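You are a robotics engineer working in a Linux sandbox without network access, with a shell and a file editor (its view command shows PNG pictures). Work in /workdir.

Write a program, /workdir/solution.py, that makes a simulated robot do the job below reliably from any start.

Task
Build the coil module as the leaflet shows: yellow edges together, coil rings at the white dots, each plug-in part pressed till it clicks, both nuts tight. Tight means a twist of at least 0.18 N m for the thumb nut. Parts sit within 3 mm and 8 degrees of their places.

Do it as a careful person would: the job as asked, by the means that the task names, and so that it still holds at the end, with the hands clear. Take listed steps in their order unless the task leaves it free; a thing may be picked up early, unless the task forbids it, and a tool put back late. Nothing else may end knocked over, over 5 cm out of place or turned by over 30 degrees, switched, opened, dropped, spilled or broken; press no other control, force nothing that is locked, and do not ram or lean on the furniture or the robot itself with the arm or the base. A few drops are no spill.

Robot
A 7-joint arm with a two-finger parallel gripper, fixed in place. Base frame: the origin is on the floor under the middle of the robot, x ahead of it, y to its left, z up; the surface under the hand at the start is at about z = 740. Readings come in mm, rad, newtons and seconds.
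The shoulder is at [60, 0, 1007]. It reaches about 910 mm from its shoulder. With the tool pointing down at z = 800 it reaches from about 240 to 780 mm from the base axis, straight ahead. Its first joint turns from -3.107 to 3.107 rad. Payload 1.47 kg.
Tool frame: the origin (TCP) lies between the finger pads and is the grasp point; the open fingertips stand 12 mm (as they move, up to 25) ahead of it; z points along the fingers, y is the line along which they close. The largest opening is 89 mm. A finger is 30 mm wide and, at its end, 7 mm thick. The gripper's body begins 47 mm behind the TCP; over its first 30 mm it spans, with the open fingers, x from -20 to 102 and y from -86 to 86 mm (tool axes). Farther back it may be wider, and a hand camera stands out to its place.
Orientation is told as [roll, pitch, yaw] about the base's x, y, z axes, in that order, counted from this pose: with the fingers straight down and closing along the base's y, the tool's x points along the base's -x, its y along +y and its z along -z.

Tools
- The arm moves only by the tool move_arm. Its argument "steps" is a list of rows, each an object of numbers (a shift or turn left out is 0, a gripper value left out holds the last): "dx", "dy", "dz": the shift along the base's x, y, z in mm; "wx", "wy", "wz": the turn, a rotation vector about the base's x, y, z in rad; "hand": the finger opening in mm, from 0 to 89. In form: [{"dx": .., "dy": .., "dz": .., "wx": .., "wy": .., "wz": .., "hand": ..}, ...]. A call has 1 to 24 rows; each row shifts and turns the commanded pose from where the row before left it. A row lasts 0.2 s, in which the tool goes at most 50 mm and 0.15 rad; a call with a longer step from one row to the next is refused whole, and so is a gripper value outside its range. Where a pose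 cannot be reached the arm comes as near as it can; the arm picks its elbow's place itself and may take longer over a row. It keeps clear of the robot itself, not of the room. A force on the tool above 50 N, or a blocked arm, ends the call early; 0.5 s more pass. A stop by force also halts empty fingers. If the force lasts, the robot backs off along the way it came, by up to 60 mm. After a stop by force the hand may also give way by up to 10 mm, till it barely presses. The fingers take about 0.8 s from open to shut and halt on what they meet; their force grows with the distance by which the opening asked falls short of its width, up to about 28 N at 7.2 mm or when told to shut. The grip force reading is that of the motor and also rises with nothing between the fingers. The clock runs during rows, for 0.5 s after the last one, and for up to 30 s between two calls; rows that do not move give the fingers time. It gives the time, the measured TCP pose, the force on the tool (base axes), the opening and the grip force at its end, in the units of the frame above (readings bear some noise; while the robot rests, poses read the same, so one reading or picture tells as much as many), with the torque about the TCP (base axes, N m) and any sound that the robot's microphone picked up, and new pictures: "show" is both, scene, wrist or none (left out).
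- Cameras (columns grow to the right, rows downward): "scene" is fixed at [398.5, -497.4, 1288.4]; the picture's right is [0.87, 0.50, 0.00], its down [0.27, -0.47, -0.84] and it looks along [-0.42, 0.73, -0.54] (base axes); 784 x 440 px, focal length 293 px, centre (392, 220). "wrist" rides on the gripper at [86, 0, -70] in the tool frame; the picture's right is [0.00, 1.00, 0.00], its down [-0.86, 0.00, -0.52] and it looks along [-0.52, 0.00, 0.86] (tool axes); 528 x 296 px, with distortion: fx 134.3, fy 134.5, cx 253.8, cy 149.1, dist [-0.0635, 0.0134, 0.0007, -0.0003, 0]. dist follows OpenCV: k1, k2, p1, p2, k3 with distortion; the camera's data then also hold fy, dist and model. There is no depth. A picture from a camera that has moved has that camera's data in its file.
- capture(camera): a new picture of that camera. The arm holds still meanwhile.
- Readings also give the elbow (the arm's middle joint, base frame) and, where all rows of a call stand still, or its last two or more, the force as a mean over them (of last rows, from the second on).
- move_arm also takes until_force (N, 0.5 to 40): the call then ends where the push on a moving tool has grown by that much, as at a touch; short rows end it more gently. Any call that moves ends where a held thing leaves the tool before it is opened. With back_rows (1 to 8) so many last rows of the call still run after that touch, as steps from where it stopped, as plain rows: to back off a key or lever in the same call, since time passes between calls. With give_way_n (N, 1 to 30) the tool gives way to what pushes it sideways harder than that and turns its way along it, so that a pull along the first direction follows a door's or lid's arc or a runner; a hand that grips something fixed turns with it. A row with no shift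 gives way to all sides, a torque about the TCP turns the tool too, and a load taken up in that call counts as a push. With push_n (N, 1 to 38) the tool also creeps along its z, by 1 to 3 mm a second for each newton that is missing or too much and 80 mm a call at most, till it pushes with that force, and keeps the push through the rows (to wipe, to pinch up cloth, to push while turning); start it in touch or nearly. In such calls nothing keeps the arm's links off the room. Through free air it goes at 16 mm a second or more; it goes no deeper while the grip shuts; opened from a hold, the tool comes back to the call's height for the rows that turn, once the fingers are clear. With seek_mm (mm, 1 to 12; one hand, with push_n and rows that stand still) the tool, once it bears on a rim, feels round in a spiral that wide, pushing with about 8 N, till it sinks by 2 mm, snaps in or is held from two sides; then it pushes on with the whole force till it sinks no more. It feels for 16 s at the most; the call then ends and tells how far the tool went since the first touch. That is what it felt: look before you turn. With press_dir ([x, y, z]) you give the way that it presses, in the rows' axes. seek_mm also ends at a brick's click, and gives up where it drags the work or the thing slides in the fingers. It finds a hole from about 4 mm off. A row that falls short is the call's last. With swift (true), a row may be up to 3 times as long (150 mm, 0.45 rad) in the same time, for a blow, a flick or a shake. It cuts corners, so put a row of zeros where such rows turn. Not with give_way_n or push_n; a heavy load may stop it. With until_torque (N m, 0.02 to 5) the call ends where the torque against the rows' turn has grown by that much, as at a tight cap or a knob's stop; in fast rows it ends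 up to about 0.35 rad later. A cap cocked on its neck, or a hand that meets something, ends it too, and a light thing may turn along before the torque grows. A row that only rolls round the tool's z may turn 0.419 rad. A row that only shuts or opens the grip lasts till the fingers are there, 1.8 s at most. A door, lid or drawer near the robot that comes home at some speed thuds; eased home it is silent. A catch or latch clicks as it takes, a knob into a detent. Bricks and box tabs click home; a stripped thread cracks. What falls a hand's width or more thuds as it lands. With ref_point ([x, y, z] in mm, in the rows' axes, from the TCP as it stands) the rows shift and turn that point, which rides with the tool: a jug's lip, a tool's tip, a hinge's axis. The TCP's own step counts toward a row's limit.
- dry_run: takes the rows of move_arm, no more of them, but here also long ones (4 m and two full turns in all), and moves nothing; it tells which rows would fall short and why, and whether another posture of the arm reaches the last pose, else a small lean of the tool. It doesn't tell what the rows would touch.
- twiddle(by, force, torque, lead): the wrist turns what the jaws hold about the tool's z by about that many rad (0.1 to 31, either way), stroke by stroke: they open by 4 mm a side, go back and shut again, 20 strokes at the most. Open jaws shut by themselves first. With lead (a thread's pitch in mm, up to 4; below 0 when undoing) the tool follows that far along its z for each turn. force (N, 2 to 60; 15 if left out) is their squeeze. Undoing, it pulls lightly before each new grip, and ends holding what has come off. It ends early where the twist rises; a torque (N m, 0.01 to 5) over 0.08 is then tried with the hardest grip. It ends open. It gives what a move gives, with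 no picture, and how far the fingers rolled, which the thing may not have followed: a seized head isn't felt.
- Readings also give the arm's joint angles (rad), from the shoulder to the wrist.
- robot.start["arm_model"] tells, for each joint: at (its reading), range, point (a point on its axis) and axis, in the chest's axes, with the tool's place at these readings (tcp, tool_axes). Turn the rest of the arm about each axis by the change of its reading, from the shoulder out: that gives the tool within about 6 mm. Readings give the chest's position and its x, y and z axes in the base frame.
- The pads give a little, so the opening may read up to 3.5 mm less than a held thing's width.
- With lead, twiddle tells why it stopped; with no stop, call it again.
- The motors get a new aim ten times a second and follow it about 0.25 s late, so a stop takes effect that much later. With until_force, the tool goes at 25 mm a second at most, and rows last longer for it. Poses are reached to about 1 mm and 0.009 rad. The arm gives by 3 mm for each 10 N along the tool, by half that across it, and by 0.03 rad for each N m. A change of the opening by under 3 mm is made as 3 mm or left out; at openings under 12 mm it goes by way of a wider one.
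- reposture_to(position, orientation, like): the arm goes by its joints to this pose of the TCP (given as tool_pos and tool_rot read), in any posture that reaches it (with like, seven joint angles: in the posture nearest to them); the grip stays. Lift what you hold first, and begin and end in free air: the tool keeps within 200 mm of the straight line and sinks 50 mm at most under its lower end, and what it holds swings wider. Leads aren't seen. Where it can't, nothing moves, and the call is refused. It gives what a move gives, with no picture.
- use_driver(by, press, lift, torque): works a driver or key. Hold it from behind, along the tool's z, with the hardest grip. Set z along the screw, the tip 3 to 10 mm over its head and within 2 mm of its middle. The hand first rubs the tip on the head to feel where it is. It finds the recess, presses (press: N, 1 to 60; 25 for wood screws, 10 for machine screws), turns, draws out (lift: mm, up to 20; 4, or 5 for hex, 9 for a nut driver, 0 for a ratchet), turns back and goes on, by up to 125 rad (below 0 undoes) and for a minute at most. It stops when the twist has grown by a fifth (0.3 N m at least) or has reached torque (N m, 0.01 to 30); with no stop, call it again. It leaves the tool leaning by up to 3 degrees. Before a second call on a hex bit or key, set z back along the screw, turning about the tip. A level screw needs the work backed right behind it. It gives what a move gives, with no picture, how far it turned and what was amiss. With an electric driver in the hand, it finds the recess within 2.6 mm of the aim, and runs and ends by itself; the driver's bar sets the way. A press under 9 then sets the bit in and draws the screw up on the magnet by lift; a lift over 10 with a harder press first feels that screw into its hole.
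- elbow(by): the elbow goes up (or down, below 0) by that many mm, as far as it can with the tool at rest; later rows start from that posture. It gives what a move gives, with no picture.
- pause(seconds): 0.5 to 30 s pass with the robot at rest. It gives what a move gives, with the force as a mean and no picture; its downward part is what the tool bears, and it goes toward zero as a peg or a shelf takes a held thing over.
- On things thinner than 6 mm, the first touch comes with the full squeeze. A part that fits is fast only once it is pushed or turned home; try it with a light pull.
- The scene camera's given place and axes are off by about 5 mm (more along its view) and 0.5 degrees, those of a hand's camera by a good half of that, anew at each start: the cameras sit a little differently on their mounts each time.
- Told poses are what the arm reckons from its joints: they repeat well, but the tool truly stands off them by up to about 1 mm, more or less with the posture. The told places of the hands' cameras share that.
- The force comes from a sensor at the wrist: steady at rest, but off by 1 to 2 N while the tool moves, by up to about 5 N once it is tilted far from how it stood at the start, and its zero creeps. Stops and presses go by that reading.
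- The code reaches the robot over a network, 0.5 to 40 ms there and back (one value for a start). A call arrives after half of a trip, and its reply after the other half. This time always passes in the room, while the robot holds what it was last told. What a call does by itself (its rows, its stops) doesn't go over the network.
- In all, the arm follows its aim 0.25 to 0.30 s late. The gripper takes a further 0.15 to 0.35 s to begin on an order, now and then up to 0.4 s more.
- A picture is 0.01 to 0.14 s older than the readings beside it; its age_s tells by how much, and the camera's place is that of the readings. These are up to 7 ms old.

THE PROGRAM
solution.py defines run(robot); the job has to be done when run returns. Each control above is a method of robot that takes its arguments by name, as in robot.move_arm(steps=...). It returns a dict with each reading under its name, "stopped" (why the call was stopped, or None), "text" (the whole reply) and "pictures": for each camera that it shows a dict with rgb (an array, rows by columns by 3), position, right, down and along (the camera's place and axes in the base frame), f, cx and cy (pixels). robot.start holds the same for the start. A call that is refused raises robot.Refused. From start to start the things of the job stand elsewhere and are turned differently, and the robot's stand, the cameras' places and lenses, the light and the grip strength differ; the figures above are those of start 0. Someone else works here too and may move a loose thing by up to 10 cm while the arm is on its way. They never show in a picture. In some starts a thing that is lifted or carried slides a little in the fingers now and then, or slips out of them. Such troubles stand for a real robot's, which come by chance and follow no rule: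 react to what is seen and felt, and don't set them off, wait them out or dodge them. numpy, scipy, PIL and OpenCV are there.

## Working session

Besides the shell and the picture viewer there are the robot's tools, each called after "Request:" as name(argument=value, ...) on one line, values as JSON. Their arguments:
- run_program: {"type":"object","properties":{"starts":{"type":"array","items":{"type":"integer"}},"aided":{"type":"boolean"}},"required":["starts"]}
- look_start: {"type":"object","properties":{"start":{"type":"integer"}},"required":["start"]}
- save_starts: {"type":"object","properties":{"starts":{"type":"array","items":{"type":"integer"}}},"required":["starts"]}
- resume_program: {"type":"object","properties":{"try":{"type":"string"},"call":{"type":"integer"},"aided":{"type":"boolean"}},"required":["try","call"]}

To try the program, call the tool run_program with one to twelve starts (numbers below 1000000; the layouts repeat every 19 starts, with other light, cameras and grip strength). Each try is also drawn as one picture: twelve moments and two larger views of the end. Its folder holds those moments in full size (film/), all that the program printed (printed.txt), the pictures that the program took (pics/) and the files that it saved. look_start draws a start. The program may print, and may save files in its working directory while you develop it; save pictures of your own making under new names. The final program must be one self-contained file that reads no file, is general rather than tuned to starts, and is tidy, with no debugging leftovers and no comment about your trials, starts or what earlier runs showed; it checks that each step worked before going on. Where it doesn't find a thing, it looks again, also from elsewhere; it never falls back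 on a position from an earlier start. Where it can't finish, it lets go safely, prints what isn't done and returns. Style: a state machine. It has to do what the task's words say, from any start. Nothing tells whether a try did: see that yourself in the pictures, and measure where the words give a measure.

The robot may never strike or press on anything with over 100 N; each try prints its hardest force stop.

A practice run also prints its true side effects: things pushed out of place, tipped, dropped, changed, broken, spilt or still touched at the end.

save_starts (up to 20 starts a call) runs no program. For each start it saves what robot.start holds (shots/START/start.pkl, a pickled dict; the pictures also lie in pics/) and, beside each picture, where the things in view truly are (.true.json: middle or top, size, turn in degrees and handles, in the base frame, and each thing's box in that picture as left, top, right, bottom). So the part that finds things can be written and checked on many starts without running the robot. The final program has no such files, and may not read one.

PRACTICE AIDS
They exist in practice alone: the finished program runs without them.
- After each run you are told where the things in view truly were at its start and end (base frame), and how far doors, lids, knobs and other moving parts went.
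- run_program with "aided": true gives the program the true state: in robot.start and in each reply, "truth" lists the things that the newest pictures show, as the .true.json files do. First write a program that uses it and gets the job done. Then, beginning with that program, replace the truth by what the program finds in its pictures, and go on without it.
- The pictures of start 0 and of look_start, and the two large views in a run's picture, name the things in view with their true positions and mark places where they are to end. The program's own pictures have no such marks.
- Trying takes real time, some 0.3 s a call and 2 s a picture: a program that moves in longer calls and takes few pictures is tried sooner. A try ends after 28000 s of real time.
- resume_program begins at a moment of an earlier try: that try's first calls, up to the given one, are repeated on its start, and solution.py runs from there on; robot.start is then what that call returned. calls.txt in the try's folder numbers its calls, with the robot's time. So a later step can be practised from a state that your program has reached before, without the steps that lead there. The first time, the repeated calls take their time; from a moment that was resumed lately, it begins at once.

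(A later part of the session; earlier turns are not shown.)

Request:
run_program(starts=[0,1,2,3,4,5,6,8,9], aided=true)

```text
start 0: the program ran to its end; ended at 26 s after 25 calls; force stops 0; side effects: none; picture: runs/009_start0/film.png
truly, at the start (base frame, mm): module chassis middle [455.0, 424.0, 796.0], turned -43.0 degrees; circuit board middle [259.0, 731.0, 773.0], turned -123.0 degrees; spacer sleeve middle [283.0, 321.0, 788.0], turned -44.0 degrees; spacer sleeve middle [412.0, 196.0, 788.0], turned -44.0 degrees; guard cover middle [758.0, 196.0, 772.0], turned 135.0 degrees; plug-in coil middle [-46.0, 587.0, 747.0], turned 23.0 degrees; plug-in coil middle [-10.0, 512.0, 747.0], turned -159.0 degrees; plug-in coil middle [105.0, 485.0, 783.0], turned -47.0 degrees; plug-in coil middle [118.0, 404.0, 751.0], turned -46.0 degrees; plug-in coil middle [55.0, 608.0, 783.0], turned -47.0 degrees; plug-in coil middle [97.0, 563.0, 783.0], turned -47.0 degrees; plug-in coil middle [140.0, 518.0, 783.0], turned -47.0 degrees; plug-in coil middle [208.0, 477.0, 754.0], turned -39.0 degrees; capacitor middle [684.0, 81.0, 749.0], turned -162.0 degrees; capacitor middle [595.0, 7.0, 749.0], turned 176.0 degrees; relay middle [365.0, 333.0, 746.0], turned -49.0 degrees
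truly, at the end (base frame, mm): module chassis middle [455.0, 424.0, 796.0], turned -43.0 degrees; circuit board middle [259.0, 731.0, 773.0], turned -123.0 degrees; spacer sleeve middle [283.0, 321.0, 788.0], turned -44.0 degrees; spacer sleeve middle [412.0, 196.0, 788.0], turned -44.0 degrees; guard cover middle [758.0, 196.0, 772.0], turned 135.0 degrees; plug-in coil middle [-46.0, 587.0, 747.0], turned 23.0 degrees; plug-in coil middle [-10.0, 512.0, 747.0], turned -159.0 degrees; plug-in coil middle [105.0, 485.0, 783.0], turned -47.0 degrees; plug-in coil middle [118.0, 404.0, 751.0], turned -46.0 degrees; plug-in coil middle [55.0, 608.0, 783.0], turned -47.0 degrees; plug-in coil middle [97.0, 563.0, 783.0], turned -47.0 degrees; plug-in coil middle [140.0, 518.0, 783.0], turned -47.0 degrees; plug-in coil middle [208.0, 477.0, 754.0], turned -39.0 degrees; capacitor middle [684.0, 81.0, 749.0], turned -162.0 degrees; capacitor middle [595.0, 7.0, 749.0], turned 176.0 degrees; relay middle [365.0, 333.0, 746.0], turned -49.0 degrees
[244.37 244.37 740.  ] 0.7853981633974484 [-614.39801111  619.42554032]
drift -0.332 drift -0.529 drift -0.651 drift -0.44 drift -0.44 drift -0.333

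start 1: the program ran to its end; ended at 26 s after 25 calls; force stops 0; side effects: none; picture: runs/009_start1/film.png
truly, at the start (base frame, mm): module chassis middle [371.0, 488.0, 796.0], turned -45.0 degrees; circuit board middle [166.0, 732.0, 776.0], turned -45.0 degrees; spacer sleeve middle [172.0, 443.0, 788.0], turned -45.0 degrees; spacer sleeve middle [300.0, 317.0, 788.0], turned -45.0 degrees; guard cover middle [608.0, 265.0, 772.0], turned -43.0 degrees; plug-in coil middle [-91.0, 610.0, 747.0], turned 146.0 degrees; plug-in coil middle [20.0, 594.0, 783.0], turned -45.0 degrees; plug-in coil middle [-9.0, 526.0, 747.0], turned -48.0 degrees; plug-in coil middle [64.0, 492.0, 753.0], turned 51.0 degrees; plug-in coil middle [10.0, 672.0, 783.0], turned -45.0 degrees; plug-in coil middle [85.0, 660.0, 752.0], turned -43.0 degrees; plug-in coil middle [98.0, 584.0, 783.0], turned -45.0 degrees; plug-in coil middle [142.0, 540.0, 783.0], turned -45.0 degrees; capacitor middle [509.0, 78.0, 749.0], turned 175.0 degrees; capacitor middle [373.0, 150.0, 749.0], turned -27.0 degrees; relay middle [648.0, 419.0, 746.0], turned -180.0 degrees
truly, at the end (base frame, mm): module chassis middle [371.0, 488.0, 796.0], turned -45.0 degrees; circuit board middle [166.0, 732.0, 776.0], turned -45.0 degrees; spacer sleeve middle [172.0, 443.0, 788.0], turned -45.0 degrees; spacer sleeve middle [300.0, 317.0, 788.0], turned -45.0 degrees; guard cover middle [608.0, 265.0, 772.0], turned -43.0 degrees; plug-in coil middle [-9.0, 526.0, 747.0], turned -48.0 degrees; plug-in coil middle [64.0, 492.0, 753.0], turned 51.0 degrees; plug-in coil middle [10.0, 672.0, 783.0], turned -45.0 degrees; plug-in coil middle [85.0, 660.0, 752.0], turned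 -43.0 degrees; plug-in coil middle [142.0, 540.0, 783.0], turned -45.0 degrees; capacitor middle [509.0, 78.0, 749.0], turned 175.0 degrees; capacitor middle [373.0, 150.0, 749.0], turned -27.0 degrees; relay middle [648.0, 419.0, 746.0], turned -180.0 degrees; relay middle [570.0, 114.0, 756.0], turned -52.0 degrees; blade fuse middle [719.0, 431.0, 744.0], turned -32.0 degrees; terminal plug middle [421.0, 118.0, 747.0], turned 98.0 degrees
[239. 239. 740.] 0.7853981633974484 [-683.06515063  517.60216383]
drift 0.323 drift 0.302 drift -0.419

start 2: the program ran to its end; ended at 26 s after 25 calls; force stops 0; side effects: none; picture: runs/009_start2/film.png
truly, at the start (base frame, mm): module chassis middle [448.0, 444.0, 796.0], turned -41.0 degrees; circuit board middle [244.0, 767.0, 774.0], turned 163.0 degrees; spacer sleeve middle [262.0, 353.0, 788.0], turned -45.0 degrees; spacer sleeve middle [389.0, 226.0, 788.0], turned -45.0 degrees; guard cover middle [802.0, 230.0, 770.0], turned 12.0 degrees; plug-in coil middle [-4.0, 548.0, 747.0], turned -169.0 degrees; plug-in coil middle [91.0, 523.0, 783.0], turned -45.0 degrees; plug-in coil middle [61.0, 450.0, 747.0], turned -29.0 degrees; plug-in coil middle [155.0, 355.0, 747.0], turned -96.0 degrees; plug-in coil middle [81.0, 601.0, 783.0], turned -45.0 degrees; plug-in coil middle [125.0, 557.0, 783.0], turned -45.0 degrees; plug-in coil middle [168.0, 513.0, 783.0], turned -45.0 degrees; plug-in coil middle [247.0, 428.0, 753.0], turned -123.0 degrees; capacitor middle [511.0, 18.0, 749.0], turned 127.0 degrees; capacitor middle [303.0, 396.0, 749.0], turned 165.0 degrees; relay middle [574.0, 78.0, 756.0], turned -144.0 degrees
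truly, at the end (base frame, mm): module chassis middle [448.0, 444.0, 796.0], turned -41.0 degrees; circuit board middle [244.0, 767.0, 774.0], turned 163.0 degrees; spacer sleeve middle [262.0, 353.0, 788.0], turned -45.0 degrees; spacer sleeve middle [389.0, 226.0, 788.0], turned -45.0 degrees; guard cover middle [802.0, 230.0, 770.0], turned 12.0 degrees; plug-in coil middle [-4.0, 548.0, 747.0], turned -169.0 degrees; plug-in coil middle [91.0, 523.0, 783.0], turned -45.0 degrees; plug-in coil middle [61.0, 450.0, 747.0], turned -29.0 degrees; plug-in coil middle [155.0, 355.0, 747.0], turned -96.0 degrees; plug-in coil middle [81.0, 601.0, 783.0], turned -45.0 degrees; plug-in coil middle [125.0, 557.0, 783.0], turned -45.0 degrees; plug-in coil middle [168.0, 513.0, 783.0], turned -45.0 degrees; plug-in coil middle [247.0, 428.0, 753.0], turned -123.0 degrees; capacitor middle [511.0, 18.0, 749.0], turned 127.0 degrees; capacitor middle [303.0, 396.0, 749.0], turned 165.0 degrees; relay middle [574.0, 78.0, 756.0], turned -144.0 degrees
[236. 236. 740.] 0.7853981633974484 [-598.21233688  610.94025895]
drift 0.342 drift -0.374 drift -0.475 drift -0.335

start 3: the program ran to its end; ended at 25 s after 25 calls; force stops 0; side effects: none; picture: runs/009_start3/film.png
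truly, at the start (base frame, mm): module chassis middle [436.0, 444.0, 796.0], turned -50.0 degrees; circuit board middle [213.0, 719.0, 776.0], turned 134.0 degrees; spacer sleeve middle [213.0, 408.0, 788.0], turned -35.0 degrees; spacer sleeve middle [361.0, 305.0, 788.0], turned -35.0 degrees; guard cover middle [751.0, 333.0, 765.0], turned -147.0 degrees; plug-in coil middle [-65.0, 590.0, 747.0], turned 147.0 degrees; plug-in coil middle [57.0, 561.0, 783.0], turned -37.0 degrees; plug-in coil middle [106.0, 523.0, 783.0], turned -37.0 degrees; plug-in coil middle [101.0, 462.0, 748.0], turned -6.0 degrees; plug-in coil middle [37.0, 636.0, 783.0], turned -37.0 degrees; plug-in coil middle [86.0, 599.0, 783.0], turned -37.0 degrees; plug-in coil middle [135.0, 561.0, 783.0], turned -37.0 degrees; plug-in coil middle [185.0, 523.0, 783.0], turned -37.0 degrees; capacitor middle [450.0, 92.0, 749.0], turned -142.0 degrees; capacitor middle [359.0, 145.0, 749.0], turned -166.0 degrees; relay middle [252.0, 278.0, 746.0], turned -40.0 degrees
truly, at the end (base frame, mm): module chassis middle [436.0, 444.0, 796.0], turned -50.0 degrees; circuit board middle [213.0, 719.0, 776.0], turned 134.0 degrees; spacer sleeve middle [213.0, 408.0, 788.0], turned -35.0 degrees; spacer sleeve middle [361.0, 305.0, 788.0], turned -35.0 degrees; guard cover middle [751.0, 333.0, 765.0], turned -147.0 degrees; plug-in coil middle [57.0, 561.0, 783.0], turned -37.0 degrees; plug-in coil middle [106.0, 523.0, 783.0], turned -37.0 degrees; plug-in coil middle [101.0, 462.0, 748.0], turned -6.0 degrees; plug-in coil middle [37.0, 636.0, 783.0], turned -37.0 degrees; plug-in coil middle [86.0, 599.0, 783.0], turned -37.0 degrees; plug-in coil middle [135.0, 561.0, 783.0], turned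 -37.0 degrees; plug-in coil middle [185.0, 523.0, 783.0], turned -37.0 degrees; capacitor middle [450.0, 92.0, 749.0], turned -142.0 degrees; capacitor middle [359.0, 145.0, 749.0], turned -166.0 degrees; relay middle [252.0, 278.0, 746.0], turned -40.0 degrees; relay middle [529.0, 152.0, 756.0], turned 124.0 degrees
[242.61469639 246.88650869 740.        ] 0.79412480965742 [-627.39020415  556.56966008]
drift -0.319 drift -0.499 drift -0.679 drift -0.445 drift -0.426 drift -0.316

start 4: the program ran to its end; ended at 31 s after 26 calls; force stops 0; side effects: none; picture: runs/009_start4/film.png
truly, at the start (base frame, mm): module chassis middle [646.0, -44.0, 796.0], turned -87.0 degrees; circuit board middle [642.0, 284.0, 772.0], turned 179.0 degrees; spacer sleeve middle [444.0, -23.0, 788.0], turned -73.0 degrees; spacer sleeve middle [496.0, -196.0, 788.0], turned -73.0 degrees; guard cover middle [647.0, -383.0, 772.0], turned -86.0 degrees; plug-in coil middle [464.0, 397.0, 747.0], turned 166.0 degrees; plug-in coil middle [434.0, 256.0, 783.0], turned -90.0 degrees; plug-in coil middle [392.0, 190.0, 747.0], turned -17.0 degrees; plug-in coil middle [383.0, 111.0, 748.0], turned -52.0 degrees; plug-in coil middle [482.0, 318.0, 783.0], turned -90.0 degrees; plug-in coil middle [482.0, 256.0, 783.0], turned -90.0 degrees; plug-in coil middle [526.0, 156.0, 752.0], turned -92.0 degrees; plug-in coil middle [482.0, 132.0, 783.0], turned -90.0 degrees; capacitor middle [351.0, -137.0, 749.0], turned 56.0 degrees; capacitor middle [381.0, -358.0, 749.0], turned -172.0 degrees; relay middle [411.0, -519.0, 746.0], turned -34.0 degrees
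truly, at the end (base frame, mm): module chassis middle [646.0, -44.0, 796.0], turned -87.0 degrees; circuit board middle [642.0, 284.0, 772.0], turned 179.0 degrees; spacer sleeve middle [444.0, -23.0, 788.0], turned -73.0 degrees; spacer sleeve middle [496.0, -196.0, 788.0], turned -73.0 degrees; guard cover middle [647.0, -383.0, 772.0], turned -86.0 degrees; plug-in coil middle [464.0, 397.0, 747.0], turned 166.0 degrees; plug-in coil middle [434.0, 256.0, 783.0], turned -90.0 degrees; plug-in coil middle [392.0, 190.0, 747.0], turned -17.0 degrees; plug-in coil middle [383.0, 111.0, 748.0], turned -52.0 degrees; plug-in coil middle [482.0, 318.0, 783.0], turned -90.0 degrees; plug-in coil middle [482.0, 256.0, 783.0], turned -90.0 degrees; plug-in coil middle [526.0, 156.0, 752.0], turned -92.0 degrees; plug-in coil middle [482.0, 132.0, 783.0], turned -90.0 degrees; capacitor middle [351.0, -137.0, 749.0], turned 56.0 degrees; capacitor middle [381.0, -358.0, 749.0], turned -172.0 degrees; relay middle [411.0, -519.0, 746.0], turned -34.0 degrees
[338.   0. 740.] 6.123233995736766e-17 [-536.  700.]
drift 0.297 drift -0.433 drift -0.482 drift -0.347 drift -0.339

start 5: the program ran to its end; ended at 26 s after 25 calls; force stops 0; side effects: none; picture: runs/009_start5/film.png
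truly, at the start (base frame, mm): module chassis middle [405.0, 399.0, 796.0], turned -48.0 degrees; circuit board middle [156.0, 733.0, 776.0], turned -47.0 degrees; spacer sleeve middle [226.0, 318.0, 788.0], turned -45.0 degrees; spacer sleeve middle [354.0, 191.0, 788.0], turned -45.0 degrees; guard cover middle [723.0, 144.0, 772.0], turned 90.0 degrees; plug-in coil middle [-27.0, 500.0, 747.0], turned 164.0 degrees; plug-in coil middle [34.0, 448.0, 752.0], turned 105.0 degrees; plug-in coil middle [90.0, 469.0, 783.0], turned -43.0 degrees; plug-in coil middle [135.0, 426.0, 783.0], turned -43.0 degrees; plug-in coil middle [-15.0, 640.0, 752.0], turned -12.0 degrees; plug-in coil middle [146.0, 562.0, 751.0], turned 81.0 degrees; plug-in coil middle [123.0, 504.0, 783.0], turned -43.0 degrees; plug-in coil middle [200.0, 538.0, 750.0], turned 172.0 degrees; capacitor middle [418.0, 202.0, 749.0], turned -9.0 degrees; capacitor middle [350.0, 275.0, 749.0], turned 45.0 degrees; relay middle [569.0, -52.0, 746.0], turned 174.0 degrees
truly, at the end (base frame, mm): module chassis middle [405.0, 399.0, 796.0], turned -48.0 degrees; circuit board middle [156.0, 733.0, 776.0], turned -47.0 degrees; spacer sleeve middle [226.0, 318.0, 788.0], turned -45.0 degrees; spacer sleeve middle [354.0, 191.0, 788.0], turned -45.0 degrees; guard cover middle [723.0, 144.0, 772.0], turned 90.0 degrees; plug-in coil middle [-27.0, 500.0, 747.0], turned 164.0 degrees; plug-in coil middle [34.0, 448.0, 752.0], turned 105.0 degrees; plug-in coil middle [90.0, 469.0, 783.0], turned -43.0 degrees; plug-in coil middle [135.0, 426.0, 783.0], turned -43.0 degrees; plug-in coil middle [-15.0, 640.0, 752.0], turned -12.0 degrees; plug-in coil middle [146.0, 562.0, 751.0], turned 81.0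 degrees; plug-in coil middle [123.0, 504.0, 783.0], turned -43.0 degrees; plug-in coil middle [200.0, 538.0, 750.0], turned 172.0 degrees; capacitor middle [418.0, 202.0, 749.0], turned -9.0 degrees; capacitor middle [350.0, 275.0, 749.0], turned 45.0 degrees; relay middle [569.0, -52.0, 746.0], turned 174.0 degrees
[206. 206. 740.] 0.7853981633974484 [-585.48441482  619.42554032]
drift 0.613 drift 0.578 drift 0.489 drift 0.333

start 6: the program ran to its end; ended at 26 s after 25 calls; force stops 0; side effects: none; picture: runs/009_start6/film.png
truly, at the start (base frame, mm): module chassis middle [396.0, 467.0, 796.0], turned -46.0 degrees; circuit board middle [195.0, 794.0, 776.0], turned -174.0 degrees; spacer sleeve middle [235.0, 424.0, 788.0], turned -47.0 degrees; spacer sleeve middle [357.0, 291.0, 788.0], turned -47.0 degrees; guard cover middle [645.0, 256.0, 772.0], turned -44.0 degrees; plug-in coil middle [-70.0, 608.0, 754.0], turned 35.0 degrees; plug-in coil middle [-28.0, 550.0, 747.0], turned 63.0 degrees; plug-in coil middle [73.0, 541.0, 783.0], turned -37.0 degrees; plug-in coil middle [111.0, 460.0, 749.0], turned -151.0 degrees; plug-in coil middle [-20.0, 684.0, 751.0], turned 54.0 degrees; plug-in coil middle [53.0, 617.0, 783.0], turned -37.0 degrees; plug-in coil middle [102.0, 579.0, 783.0], turned -37.0 degrees; plug-in coil middle [161.0, 520.0, 758.0], turned -139.0 degrees; capacitor middle [578.0, 174.0, 749.0], turned -102.0 degrees; capacitor middle [272.0, 243.0, 749.0], turned -10.0 degrees; relay middle [443.0, 74.0, 746.0], turned 13.0 degrees
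truly, at the end (base frame, mm): module chassis middle [396.0, 467.0, 796.0], turned -46.0 degrees; circuit board middle [195.0, 794.0, 776.0], turned -174.0 degrees; spacer sleeve middle [235.0, 424.0, 788.0], turned -47.0 degrees; spacer sleeve middle [357.0, 291.0, 788.0], turned -47.0 degrees; guard cover middle [645.0, 256.0, 772.0], turned -44.0 degrees; plug-in coil middle [-70.0, 608.0, 754.0], turned 35.0 degrees; plug-in coil middle [-28.0, 550.0, 747.0], turned 63.0 degrees; plug-in coil middle [73.0, 541.0, 783.0], turned -37.0 degrees; plug-in coil middle [111.0, 460.0, 749.0], turned -151.0 degrees; plug-in coil middle [-20.0, 684.0, 751.0], turned 54.0 degrees; plug-in coil middle [53.0, 617.0, 783.0], turned -37.0 degrees; plug-in coil middle [102.0, 579.0, 783.0], turned -37.0 degrees; plug-in coil middle [161.0, 520.0, 758.0], turned -139.0 degrees; capacitor middle [578.0, 174.0, 749.0], turned -102.0 degrees; capacitor middle [272.0, 243.0, 749.0], turned -10.0 degrees; relay middle [443.0, 74.0, 746.0], turned 13.0 degrees
[247.56101471 234.92663106 740.        ] 0.7592182246175334 [-645.9753623   561.90422341]
drift -0.44 drift -0.569 drift -0.407 drift -0.396

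start 8: the program ran to its end; ended at 26 s after 25 calls; force stops 0; side effects: none; picture: runs/009_start8/film.png
truly, at the start (base frame, mm): module chassis middle [477.0, 456.0, 796.0], turned -45.0 degrees; circuit board middle [235.0, 800.0, 775.0], turned -129.0 degrees; spacer sleeve middle [297.0, 389.0, 788.0], turned -45.0 degrees; spacer sleeve middle [424.0, 262.0, 788.0], turned -45.0 degrees; guard cover middle [772.0, 242.0, 772.0], turned -41.0 degrees; plug-in coil middle [53.0, 529.0, 747.0], turned -13.0 degrees; plug-in coil middle [117.0, 501.0, 753.0], turned -110.0 degrees; plug-in coil middle [174.0, 446.0, 747.0], turned -30.0 degrees; plug-in coil middle [247.0, 467.0, 749.0], turned -107.0 degrees; plug-in coil middle [79.0, 636.0, 783.0], turned -33.0 degrees; plug-in coil middle [131.0, 603.0, 783.0], turned -33.0 degrees; plug-in coil middle [183.0, 569.0, 783.0], turned -33.0 degrees; plug-in coil middle [339.0, 420.0, 751.0], turned -38.0 degrees; capacitor middle [436.0, 325.0, 749.0], turned -86.0 degrees; capacitor middle [247.0, 325.0, 749.0], turned -4.0 degrees; relay middle [574.0, 264.0, 746.0], turned -15.0 degrees
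truly, at the end (base frame, mm): module chassis middle [477.0, 456.0, 796.0], turned -45.0 degrees; circuit board middle [235.0, 800.0, 775.0], turned -129.0 degrees; spacer sleeve middle [297.0, 389.0, 788.0], turned -45.0 degrees; spacer sleeve middle [424.0, 262.0, 788.0], turned -45.0 degrees; guard cover middle [772.0, 242.0, 772.0], turned -41.0 degrees; plug-in coil middle [53.0, 529.0, 747.0], turned -13.0 degrees; plug-in coil middle [117.0, 501.0, 753.0], turned -110.0 degrees; plug-in coil middle [174.0, 446.0, 747.0], turned -30.0 degrees; plug-in coil middle [247.0, 467.0, 749.0], turned -107.0 degrees; plug-in coil middle [79.0, 636.0, 783.0], turned -33.0 degrees; plug-in coil middle [131.0, 603.0, 783.0], turned -33.0 degrees; plug-in coil middle [183.0, 569.0, 783.0], turned -33.0 degrees; plug-in coil middle [339.0, 420.0, 751.0], turned -38.0 degrees; capacitor middle [436.0, 325.0, 749.0], turned -86.0 degrees; capacitor middle [247.0, 325.0, 749.0], turned -4.0 degrees; relay middle [574.0, 264.0, 746.0], turned -15.0 degrees
[283.45108048 273.72552663 740.        ] 0.7679448708775051 [-576.95425442  603.726173  ]
drift -0.328 drift -0.487 drift -0.319 drift -0.325

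start 9: the program ran to its end; ended at 27 s after 25 calls; force stops 0; side effects: none; picture: runs/009_start9/film.png
truly, at the start (base frame, mm): module chassis middle [482.0, 458.0, 796.0], turned -47.0 degrees; circuit board middle [211.0, 776.0, 776.0], turned -45.0 degrees; spacer sleeve middle [235.0, 468.0, 788.0], turned -45.0 degrees; spacer sleeve middle [361.0, 340.0, 788.0], turned -45.0 degrees; guard cover middle [746.0, 250.0, 772.0], turned 127.0 degrees; plug-in coil middle [-15.0, 733.0, 748.0], turned -82.0 degrees; plug-in coil middle [64.0, 639.0, 783.0], turned -45.0 degrees; plug-in coil middle [105.0, 562.0, 754.0], turned -152.0 degrees; plug-in coil middle [140.0, 486.0, 747.0], turned -5.0 degrees; plug-in coil middle [74.0, 780.0, 747.0], turned 172.0 degrees; plug-in coil middle [98.0, 672.0, 783.0], turned -45.0 degrees; plug-in coil middle [142.0, 628.0, 783.0], turned -45.0 degrees; plug-in coil middle [214.0, 515.0, 747.0], turned 79.0 degrees; capacitor middle [670.0, 122.0, 749.0], turned 115.0 degrees; capacitor middle [469.0, 303.0, 749.0], turned -37.0 degrees; relay middle [517.0, 84.0, 746.0], turned 59.0 degrees
truly, at the end (base frame, mm): module chassis middle [482.0, 458.0, 796.0], turned -47.0 degrees; circuit board middle [211.0, 776.0, 776.0], turned -45.0 degrees; spacer sleeve middle [235.0, 468.0, 788.0], turned -45.0 degrees; spacer sleeve middle [361.0, 340.0, 788.0], turned -45.0 degrees; guard cover middle [746.0, 250.0, 772.0], turned 127.0 degrees; plug-in coil middle [-15.0, 733.0, 748.0], turned -82.0 degrees; plug-in coil middle [64.0, 639.0, 783.0], turned -45.0 degrees; plug-in coil middle [105.0, 562.0, 754.0], turned -152.0 degrees; plug-in coil middle [140.0, 486.0, 747.0],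 turned -5.0 degrees; plug-in coil middle [74.0, 780.0, 747.0], turned 172.0 degrees; plug-in coil middle [98.0, 672.0, 783.0], turned -45.0 degrees; plug-in coil middle [142.0, 628.0, 783.0], turned -45.0 degrees; plug-in coil middle [214.0, 515.0, 747.0], turned 79.0 degrees; capacitor middle [670.0, 122.0, 749.0], turned 115.0 degrees; capacitor middle [469.0, 303.0, 749.0], turned -37.0 degrees; relay middle [517.0, 84.0, 746.0], turned 59.0 degrees
[272.1630144  267.45384937 740.        ] 0.7766715171374766 [-662.37839747  551.40173894]
drift -0.356 drift -0.469 drift -0.33
```

Request:
run_program(starts=[10,11,12,13,14,15,16,17,18], aided=true)

```text
start 10: the program ran to its end; ended at 26 s after 25 calls; force stops 0; side effects: none; picture: runs/010_start10/film.png
truly, at the start (base frame, mm): module chassis middle [398.0, 479.0, 796.0], turned -49.0 degrees; circuit board middle [99.0, 761.0, 776.0], turned -39.0 degrees; spacer sleeve middle [190.0, 426.0, 788.0], turned -37.0 degrees; spacer sleeve middle [334.0, 319.0, 788.0], turned -37.0 degrees; guard cover middle [748.0, 380.0, 771.0], turned 51.0 degrees; plug-in coil middle [-24.0, 638.0, 783.0], turned -45.0 degrees; plug-in coil middle [-37.0, 552.0, 747.0], turned -44.0 degrees; plug-in coil middle [42.0, 500.0, 747.0], turned 28.0 degrees; plug-in coil middle [102.0, 447.0, 750.0], turned -15.0 degrees; plug-in coil middle [10.0, 672.0, 783.0], turned -45.0 degrees; plug-in coil middle [54.0, 628.0, 783.0], turned -45.0 degrees; plug-in coil middle [79.0, 566.0, 783.0], turned 156.0 degrees; plug-in coil middle [142.0, 540.0, 783.0], turned -45.0 degrees; capacitor middle [383.0, 130.0, 749.0], turned 40.0 degrees; capacitor middle [454.0, 69.0, 749.0], turned -108.0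 degrees; relay middle [361.0, 206.0, 753.0], turned -26.0 degrees
truly, at the end (base frame, mm): module chassis middle [398.0, 479.0, 796.0], turned -49.0 degrees; circuit board middle [99.0, 761.0, 776.0], turned -39.0 degrees; spacer sleeve middle [190.0, 426.0, 788.0], turned -37.0 degrees; spacer sleeve middle [334.0, 319.0, 788.0], turned -37.0 degrees; guard cover middle [748.0, 380.0, 771.0], turned 51.0 degrees; plug-in coil middle [-24.0, 638.0, 783.0], turned -45.0 degrees; plug-in coil middle [-37.0, 552.0, 747.0], turned -44.0 degrees; plug-in coil middle [42.0, 500.0, 747.0], turned 28.0 degrees; plug-in coil middle [102.0, 447.0, 750.0], turned -15.0 degrees; plug-in coil middle [10.0, 672.0, 783.0], turned -45.0 degrees; capacitor middle [383.0, 130.0, 749.0], turned 40.0 degrees; capacitor middle [454.0, 69.0, 749.0], turned -108.0 degrees; relay middle [361.0, 206.0, 753.0], turned -26.0 degrees; relay middle [509.0, 236.0, 746.0], turned -64.0 degrees; blade fuse middle [599.0, 201.0, 744.0], turned 42.0 degrees; terminal plug middle [472.0, 146.0, 757.0], turned 28.0 degrees
[245. 245. 740.] 0.7853981633974484 [-670.33722856  521.84480452]
drift -0.365 drift -0.548 drift -0.7 drift -0.506 drift -0.452 drift -0.379

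start 11: the program ran to its end; ended at 25 s after 25 calls; force stops 0; side effects: none; picture: runs/010_start11/film.png
truly, at the start (base frame, mm): module chassis middle [414.0, 403.0, 796.0], turned -43.0 degrees; circuit board middle [206.0, 648.0, 776.0], turned -52.0 degrees; spacer sleeve middle [237.0, 323.0, 788.0], turned -43.0 degrees; spacer sleeve middle [369.0, 201.0, 788.0], turned -43.0 degrees; guard cover middle [670.0, 173.0, 767.0], turned 44.0 degrees; plug-in coil middle [-57.0, 477.0, 745.0], turned -43.0 degrees; plug-in coil middle [-1.0, 438.0, 747.0], turned -49.0 degrees; plug-in coil middle [73.0, 395.0, 752.0], turned -103.0 degrees; plug-in coil middle [146.0, 358.0, 750.0], turned -117.0 degrees; plug-in coil middle [37.0, 600.0, 752.0], turned 38.0 degrees; plug-in coil middle [92.0, 521.0, 783.0], turned -43.0 degrees; plug-in coil middle [138.0, 479.0, 783.0], turned -43.0 degrees; plug-in coil middle [229.0, 393.0, 752.0], turned -141.0 degrees; capacitor middle [400.0, 185.0, 749.0], turned -18.0 degrees; capacitor middle [316.0, 125.0, 749.0], turned -70.0 degrees; relay middle [534.0, 264.0, 746.0], turned -12.0 degrees
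truly, at the end (base frame, mm): module chassis middle [414.0, 403.0, 796.0], turned -43.0 degrees; circuit board middle [206.0, 648.0, 776.0], turned -52.0 degrees; spacer sleeve middle [237.0, 323.0, 788.0], turned -43.0 degrees; spacer sleeve middle [369.0, 201.0, 788.0], turned -43.0 degrees; guard cover middle [670.0, 173.0, 767.0], turned 44.0 degrees; plug-in coil middle [-57.0, 477.0, 745.0], turned -43.0 degrees; plug-in coil middle [-1.0, 438.0, 747.0], turned -49.0 degrees; plug-in coil middle [73.0, 395.0, 752.0], turned -103.0 degrees; plug-in coil middle [146.0, 358.0, 750.0], turned -117.0 degrees; plug-in coil middle [37.0, 600.0, 752.0], turned 38.0 degrees; plug-in coil middle [92.0, 521.0, 783.0], turned -43.0 degrees; plug-in coil middle [138.0, 479.0, 783.0], turned -43.0 degrees; plug-in coil middle [229.0, 393.0, 752.0], turned -141.0 degrees; capacitor middle [400.0, 185.0, 749.0], turned -18.0 degrees; capacitor middle [316.0, 125.0, 749.0], turned -70.0 degrees; relay middle [534.0, 264.0, 746.0], turned -12.0 degrees
[200. 200. 740.] 0.7853981633974484 [-576.99913345  623.66818101]
drift 0.379 drift 0.302 drift -0.393 drift -0.517 drift -0.372 drift -0.314

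start 12: the program ran to its end; ended at 25 s after 25 calls; force stops 0; side effects: none; picture: runs/010_start12/film.png
truly, at the start (base frame, mm): module chassis middle [441.0, 411.0, 796.0], turned -47.0 degrees; circuit board middle [238.0, 767.0, 776.0], turned -30.0 degrees; spacer sleeve middle [270.0, 387.0, 788.0], turned -51.0 degrees; spacer sleeve middle [383.0, 247.0, 788.0], turned -51.0 degrees; guard cover middle [756.0, 147.0, 771.0], turned 118.0 degrees; plug-in coil middle [22.0, 664.0, 747.0], turned 103.0 degrees; plug-in coil middle [44.0, 596.0, 754.0], turned 136.0 degrees; plug-in coil middle [82.0, 431.0, 747.0], turned 132.0 degrees; plug-in coil middle [176.0, 413.0, 747.0], turned 120.0 degrees; plug-in coil middle [63.0, 702.0, 747.0], turned -64.0 degrees; plug-in coil middle [160.0, 642.0, 751.0], turned 133.0 degrees; plug-in coil middle [206.0, 577.0, 773.0], turned 125.0 degrees; plug-in coil middle [260.0, 556.0, 747.0], turned -169.0 degrees; capacitor middle [553.0, 488.0, 749.0], turned 62.0 degrees; capacitor middle [574.0, 99.0, 759.0], turned 65.0 degrees; relay middle [405.0, 132.0, 746.0], turned 34.0 degrees
truly, at the end (base frame, mm): module chassis middle [441.0, 411.0, 796.0], turned -47.0 degrees; circuit board middle [238.0, 767.0, 776.0], turned -30.0 degrees; spacer sleeve middle [270.0, 387.0, 788.0], turned -51.0 degrees; spacer sleeve middle [383.0, 247.0, 788.0], turned -51.0 degrees; guard cover middle [756.0, 147.0, 771.0], turned 118.0 degrees; plug-in coil middle [22.0, 664.0, 747.0], turned 103.0 degrees; plug-in coil middle [44.0, 596.0, 754.0], turned 136.0 degrees; plug-in coil middle [82.0, 431.0, 747.0], turned 132.0 degrees; plug-in coil middle [176.0, 413.0, 747.0], turned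 120.0 degrees; plug-in coil middle [63.0, 702.0, 747.0], turned -64.0 degrees; plug-in coil middle [160.0, 642.0, 751.0], turned 133.0 degrees; plug-in coil middle [206.0, 577.0, 773.0], turned 125.0 degrees; plug-in coil middle [260.0, 556.0, 747.0], turned -169.0 degrees; capacitor middle [553.0, 488.0, 749.0], turned 62.0 degrees; capacitor middle [574.0, 99.0, 759.0], turned 65.0 degrees; relay middle [405.0, 132.0, 746.0], turned 34.0 degrees
[244.355 244.355 740.   ] 0.7853981633974484 [-572.75649276  615.18289963]
drift 0.471 drift 0.443 drift 0.375 drift -0.323

start 13: the program ran to its end; ended at 27 s after 25 calls; force stops 0; side effects: none; picture: runs/010_start13/film.png
truly, at the start (base frame, mm): module chassis middle [474.0, 509.0, 796.0], turned -44.0 degrees; circuit board middle [255.0, 731.0, 776.0], turned -41.0 degrees; spacer sleeve middle [282.0, 427.0, 788.0], turned -29.0 degrees; spacer sleeve middle [440.0, 341.0, 788.0], turned -29.0 degrees; guard cover middle [784.0, 301.0, 771.0], turned 125.0 degrees; plug-in coil middle [46.0, 553.0, 751.0], turned -43.0 degrees; plug-in coil middle [102.0, 566.0, 783.0], turned -40.0 degrees; plug-in coil middle [76.0, 493.0, 742.0], turned -83.0 degrees; plug-in coil middle [151.0, 455.0, 747.0], turned 141.0 degrees; plug-in coil middle [71.0, 692.0, 747.0], turned 22.0 degrees; plug-in coil middle [152.0, 615.0, 757.0], turned 10.0 degrees; plug-in coil middle [181.0, 563.0, 783.0], turned -40.0 degrees; plug-in coil middle [251.0, 568.0, 747.0], turned 43.0 degrees; capacitor middle [581.0, 251.0, 749.0], turned 93.0 degrees; capacitor middle [425.0, 241.0, 749.0], turned 140.0 degrees; relay middle [348.0, 244.0, 746.0], turned 7.0 degrees
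truly, at the end (base frame, mm): module chassis middle [474.0, 509.0, 796.0], turned -44.0 degrees; circuit board middle [255.0, 731.0, 776.0], turned -41.0 degrees; spacer sleeve middle [282.0, 427.0, 788.0], turned -29.0 degrees; spacer sleeve middle [440.0, 341.0, 788.0], turned -29.0 degrees; guard cover middle [784.0, 301.0, 771.0], turned 125.0 degrees; plug-in coil middle [46.0, 553.0, 751.0], turned -43.0 degrees; plug-in coil middle [102.0, 566.0, 783.0], turned -40.0 degrees; plug-in coil middle [76.0, 493.0, 742.0], turned -83.0 degrees; plug-in coil middle [71.0, 692.0, 747.0], turned 22.0 degrees; plug-in coil middle [152.0, 615.0, 757.0], turned 10.0 degrees; plug-in coil middle [181.0, 563.0, 783.0], turned -40.0 degrees; plug-in coil middle [251.0, 568.0, 747.0], turned 43.0 degrees; capacitor middle [581.0, 251.0, 749.0], turned 93.0 degrees; capacitor middle [425.0, 241.0, 749.0], turned 140.0 degrees; relay middle [592.0, 92.0, 754.0], turned 22.0 degrees; blade fuse middle [504.0, 102.0, 744.0], turned -164.0 degrees
[282.64309991 277.75260072 740.        ] 0.7766715171374766 [-620.59648307  560.01124446]
drift -0.499 drift -0.658 drift -0.742 drift -0.504 drift -0.496 drift -0.454 drift -0.325

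start 14: the program ran to its end; ended at 25 s after 25 calls; force stops 0; side effects: none; picture: runs/010_start14/film.png
truly, at the start (base frame, mm): module chassis middle [477.0, 385.0, 796.0], turned -45.0 degrees; circuit board middle [291.0, 687.0, 773.0], turned 24.0 degrees; spacer sleeve middle [340.0, 303.0, 788.0], turned -43.0 degrees; spacer sleeve middle [471.0, 179.0, 788.0], turned -43.0 degrees; guard cover middle [853.0, 145.0, 771.0], turned 133.0 degrees; plug-in coil middle [35.0, 490.0, 747.0], turned -105.0 degrees; plug-in coil middle [93.0, 454.0, 751.0], turned -58.0 degrees; plug-in coil middle [143.0, 404.0, 747.0], turned -134.0 degrees; plug-in coil middle [183.0, 331.0, 747.0], turned 141.0 degrees; plug-in coil middle [116.0, 566.0, 783.0], turned -45.0 degrees; plug-in coil middle [160.0, 522.0, 783.0], turned -45.0 degrees; plug-in coil middle [204.0, 478.0, 783.0], turned -45.0 degrees; plug-in coil middle [277.0, 399.0, 754.0], turned -135.0 degrees; capacitor middle [642.0, 381.0, 749.0], turned -17.0 degrees; capacitor middle [570.0, 176.0, 749.0], turned -81.0 degrees; relay middle [752.0, -28.0, 746.0], turned -25.0 degrees
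truly, at the end (base frame, mm): module chassis middle [477.0, 385.0, 796.0], turned -45.0 degrees; circuit board middle [291.0, 687.0, 773.0], turned 24.0 degrees; spacer sleeve middle [340.0, 303.0, 788.0], turned -43.0 degrees; spacer sleeve middle [471.0, 179.0, 788.0], turned -43.0 degrees; guard cover middle [853.0, 145.0, 771.0], turned 133.0 degrees; plug-in coil middle [35.0, 490.0, 747.0], turned -105.0 degrees; plug-in coil middle [93.0, 454.0, 751.0], turned -58.0 degrees; plug-in coil middle [143.0, 404.0, 747.0], turned -134.0 degrees; plug-in coil middle [183.0, 331.0, 747.0], turned 141.0 degrees; plug-in coil middle [116.0, 566.0, 783.0], turned -45.0 degrees; plug-in coil middle [160.0, 522.0, 783.0], turned -45.0 degrees; plug-in coil middle [204.0, 478.0, 783.0], turned -45.0 degrees; plug-in coil middle [277.0, 399.0, 754.0], turned -135.0 degrees; capacitor middle [642.0, 381.0, 749.0], turned -17.0 degrees; capacitor middle [570.0, 176.0, 749.0], turned -81.0 degrees; relay middle [752.0, -28.0, 746.0], turned -25.0 degrees
[245. 245. 740.] 0.7853981633974484 [-436.99199077  674.57986925]
drift 0.33 drift 0.344 drift -0.344 drift -0.431

start 15: the program ran to its end; ended at 26 s after 25 calls; force stops 0; side effects: none; picture: runs/010_start15/film.png
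truly, at the start (base frame, mm): module chassis middle [301.0, 491.0, 796.0], turned -45.0 degrees; circuit board middle [143.0, 800.0, 770.0], turned 36.0 degrees; spacer sleeve middle [115.0, 428.0, 788.0], turned -45.0 degrees; spacer sleeve middle [241.0, 300.0, 788.0], turned -45.0 degrees; guard cover middle [587.0, 271.0, 772.0], turned -47.0 degrees; plug-in coil middle [-151.0, 630.0, 754.0], turned 112.0 degrees; plug-in coil middle [-86.0, 524.0, 746.0], turned 88.0 degrees; plug-in coil middle [-30.0, 484.0, 747.0], turned 65.0 degrees; plug-in coil middle [-5.0, 446.0, 747.0], turned -121.0 degrees; plug-in coil middle [-117.0, 728.0, 747.0], turned -99.0 degrees; plug-in coil middle [-13.0, 658.0, 747.0], turned -2.0 degrees; plug-in coil middle [9.0, 587.0, 783.0], turned -39.0 degrees; plug-in coil middle [57.0, 547.0, 783.0], turned -39.0 degrees; capacitor middle [294.0, 184.0, 749.0], turned 63.0 degrees; capacitor middle [271.0, 351.0, 749.0], turned 40.0 degrees; relay middle [410.0, 269.0, 746.0], turned 163.0 degrees
truly, at the end (base frame, mm): module chassis middle [301.0, 491.0, 796.0], turned -45.0 degrees; circuit board middle [143.0, 800.0, 770.0], turned 36.0 degrees; spacer sleeve middle [115.0, 428.0, 788.0], turned -45.0 degrees; spacer sleeve middle [241.0, 300.0, 788.0], turned -45.0 degrees; guard cover middle [587.0, 271.0, 772.0], turned -47.0 degrees; plug-in coil middle [-86.0, 524.0, 746.0], turned 88.0 degrees; plug-in coil middle [-30.0, 484.0, 747.0], turned 65.0 degrees; plug-in coil middle [-5.0, 446.0, 747.0], turned -121.0 degrees; plug-in coil middle [-117.0, 728.0, 747.0], turned -99.0 degrees; plug-in coil middle [-13.0, 658.0, 747.0], turned -2.0 degrees; plug-in coil middle [9.0, 587.0, 783.0], turned -39.0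 degrees; plug-in coil middle [57.0, 547.0, 783.0], turned -39.0 degrees; capacitor middle [294.0, 184.0, 749.0], turned 63.0 degrees; capacitor middle [271.0, 351.0, 749.0], turned 40.0 degrees; relay middle [410.0, 269.0, 746.0], turned 163.0 degrees; relay middle [330.0, 139.0, 746.0], turned -156.0 degrees
[206. 206. 740.] 0.7853981633974484 [-704.27835406  462.4478349 ]
drift 0.323 drift 0.311 drift -0.4 drift -0.309

start 16: the program ran to its end; ended at 28 s after 25 calls; force stops 0; side effects: none; picture: runs/010_start16/film.png
truly, at the start (base frame, mm): module chassis middle [479.0, 510.0, 796.0], turned -41.0 degrees; circuit board middle [254.0, 805.0, 776.0], turned -147.0 degrees; spacer sleeve middle [226.0, 458.0, 788.0], turned -24.0 degrees; spacer sleeve middle [390.0, 384.0, 788.0], turned -24.0 degrees; guard cover middle [682.0, 286.0, 772.0], turned -45.0 degrees; plug-in coil middle [-25.0, 613.0, 752.0], turned 173.0 degrees; plug-in coil middle [85.0, 560.0, 759.0], turned 110.0 degrees; plug-in coil middle [69.0, 486.0, 747.0], turned 16.0 degrees; plug-in coil middle [178.0, 410.0, 747.0], turned 134.0 degrees; plug-in coil middle [26.0, 675.0, 783.0], turned -40.0 degrees; plug-in coil middle [73.0, 635.0, 783.0], turned -40.0 degrees; plug-in coil middle [120.0, 595.0, 783.0], turned -40.0 degrees; plug-in coil middle [185.0, 567.0, 756.0], turned -19.0 degrees; capacitor middle [721.0, 378.0, 749.0], turned 45.0 degrees; capacitor middle [378.0, 231.0, 749.0], turned 125.0 degrees; relay middle [691.0, 104.0, 746.0], turned 157.0 degrees
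truly, at the end (base frame, mm): module chassis middle [479.0, 510.0, 796.0], turned -41.0 degrees; circuit board middle [254.0, 805.0, 776.0], turned -147.0 degrees; spacer sleeve middle [226.0, 458.0, 788.0], turned -24.0 degrees; spacer sleeve middle [390.0, 384.0, 788.0], turned -24.0 degrees; guard cover middle [682.0, 286.0, 772.0], turned -45.0 degrees; plug-in coil middle [85.0, 560.0, 759.0], turned 110.0 degrees; plug-in coil middle [69.0, 486.0, 747.0], turned 16.0 degrees; plug-in coil middle [178.0, 410.0, 747.0], turned 134.0 degrees; plug-in coil middle [26.0, 675.0, 783.0], turned -40.0 degrees; plug-in coil middle [73.0, 635.0, 783.0], turned -40.0 degrees; plug-in coil middle [120.0, 595.0, 783.0], turned -40.0 degrees; plug-in coil middle [185.0, 567.0, 756.0], turned -19.0 degrees; capacitor middle [721.0, 378.0, 749.0], turned 45.0 degrees; capacitor middle [378.0, 231.0, 749.0], turned 125.0 degrees; relay middle [691.0, 104.0, 746.0], turned 157.0 degrees; relay middle [447.0, 153.0, 746.0], turned -122.0 degrees
[266.3115977  280.63386879 740.        ] 0.8115781021773633 [-644.06642986  775.44382906]
drift -0.532 drift -0.702 drift -0.571 drift -0.52 drift -0.534 drift -0.504 drift -0.372

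start 17: the program ran to its end; ended at 28 s after 25 calls; force stops 0; side effects: none; picture: runs/010_start17/film.png
truly, at the start (base frame, mm): module chassis middle [492.0, 414.0, 796.0], turned -42.0 degrees; circuit board middle [274.0, 750.0, 776.0], turned 159.0 degrees; spacer sleeve middle [297.0, 318.0, 788.0], turned -45.0 degrees; spacer sleeve middle [424.0, 191.0, 788.0], turned -45.0 degrees; guard cover middle [732.0, 130.0, 772.0], turned -43.0 degrees; plug-in coil middle [75.0, 538.0, 783.0], turned -51.0 degrees; plug-in coil middle [86.0, 440.0, 747.0], turned -174.0 degrees; plug-in coil middle [154.0, 442.0, 783.0], turned -51.0 degrees; plug-in coil middle [158.0, 343.0, 747.0], turned -45.0 degrees; plug-in coil middle [112.0, 568.0, 783.0], turned -51.0 degrees; plug-in coil middle [151.0, 520.0, 783.0], turned -51.0 degrees; plug-in coil middle [191.0, 472.0, 783.0], turned -51.0 degrees; plug-in coil middle [260.0, 377.0, 749.0], turned -86.0 degrees; capacitor middle [393.0, 300.0, 749.0], turned -174.0 degrees; capacitor middle [548.0, -15.0, 749.0], turned 69.0 degrees; relay middle [692.0, -71.0, 746.0], turned -171.0 degrees
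truly, at the end (base frame, mm): module chassis middle [492.0, 414.0, 796.0], turned -42.0 degrees; circuit board middle [274.0, 750.0, 776.0], turned 159.0 degrees; spacer sleeve middle [297.0, 318.0, 788.0], turned -45.0 degrees; spacer sleeve middle [424.0, 191.0, 788.0], turned -45.0 degrees; guard cover middle [732.0, 130.0, 772.0], turned -43.0 degrees; plug-in coil middle [75.0, 538.0, 783.0], turned -51.0 degrees; plug-in coil middle [86.0, 440.0, 747.0], turned -174.0 degrees; plug-in coil middle [154.0, 442.0, 783.0], turned -51.0 degrees; plug-in coil middle [158.0, 343.0, 747.0], turned -45.0 degrees; plug-in coil middle [112.0, 568.0, 783.0], turned -51.0 degrees; plug-in coil middle [151.0, 520.0, 783.0], turned -51.0 degrees; plug-in coil middle [191.0, 472.0, 783.0], turned -51.0 degrees; plug-in coil middle [260.0, 377.0, 749.0], turned -86.0 degrees; capacitor middle [393.0, 300.0, 749.0], turned -174.0 degrees; capacitor middle [548.0, -15.0, 749.0], turned 69.0 degrees; relay middle [692.0, -71.0, 746.0], turned -171.0 degrees
[245. 245. 740.] 0.7853981633974484 [-530.33008589  670.33722856]
drift -0.424 drift -0.59 drift -0.777 drift -0.766 drift -0.59 drift -0.613 drift -0.565 drift -0.473 drift -0.314

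start 18: the program ran to its end; ended at 25 s after 25 calls; force stops 0; side effects: none; picture: runs/010_start18/film.png
truly, at the start (base frame, mm): module chassis middle [405.0, 432.0, 796.0], turned -45.0 degrees; circuit board middle [216.0, 732.0, 776.0], turned -44.0 degrees; spacer sleeve middle [210.0, 422.0, 788.0], turned -45.0 degrees; spacer sleeve middle [337.0, 294.0, 788.0], turned -45.0 degrees; guard cover middle [668.0, 246.0, 772.0], turned -41.0 degrees; plug-in coil middle [-56.0, 533.0, 742.0], turned -39.0 degrees; plug-in coil middle [31.0, 562.0, 783.0], turned -22.0 degrees; plug-in coil middle [56.0, 492.0, 752.0], turned 131.0 degrees; plug-in coil middle [120.0, 476.0, 747.0], turned 48.0 degrees; plug-in coil middle [-85.0, 643.0, 747.0], turned -88.0 degrees; plug-in coil middle [50.0, 606.0, 783.0], turned -22.0 degrees; plug-in coil middle [107.0, 583.0, 783.0], turned -22.0 degrees; plug-in coil middle [164.0, 559.0, 783.0], turned -22.0 degrees; capacitor middle [366.0, 255.0, 749.0], turned 149.0 degrees; capacitor middle [317.0, 208.0, 749.0], turned 108.0 degrees; relay middle [386.0, 187.0, 753.0], turned -144.0 degrees
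truly, at the end (base frame, mm): module chassis middle [405.0, 432.0, 796.0], turned -45.0 degrees; circuit board middle [216.0, 732.0, 776.0], turned -44.0 degrees; spacer sleeve middle [210.0, 422.0, 788.0], turned -45.0 degrees; spacer sleeve middle [337.0, 294.0, 788.0], turned -45.0 degrees; guard cover middle [668.0, 246.0, 772.0], turned -41.0 degrees; plug-in coil middle [-56.0, 533.0, 742.0], turned -39.0 degrees; plug-in coil middle [31.0, 562.0, 783.0], turned -22.0 degrees; plug-in coil middle [56.0, 492.0, 752.0], turned 131.0 degrees; plug-in coil middle [120.0, 476.0, 747.0], turned 48.0 degrees; plug-in coil middle [50.0, 606.0, 783.0], turned -22.0 degrees; plug-in coil middle [107.0, 583.0, 783.0], turned -22.0 degrees; plug-in coil middle [164.0, 559.0, 783.0], turned -22.0 degrees; capacitor middle [366.0, 255.0, 749.0], turned 149.0 degrees; capacitor middle [317.0, 208.0, 749.0], turned 108.0 degrees; relay middle [386.0, 187.0, 753.0], turned -144.0 degrees; relay middle [672.0, 39.0, 746.0], turned 174.0 degrees
[245. 245. 740.] 0.7853981633974484 [-632.15346238  564.27121139]
drift -0.37 drift -0.494 drift -0.353
```

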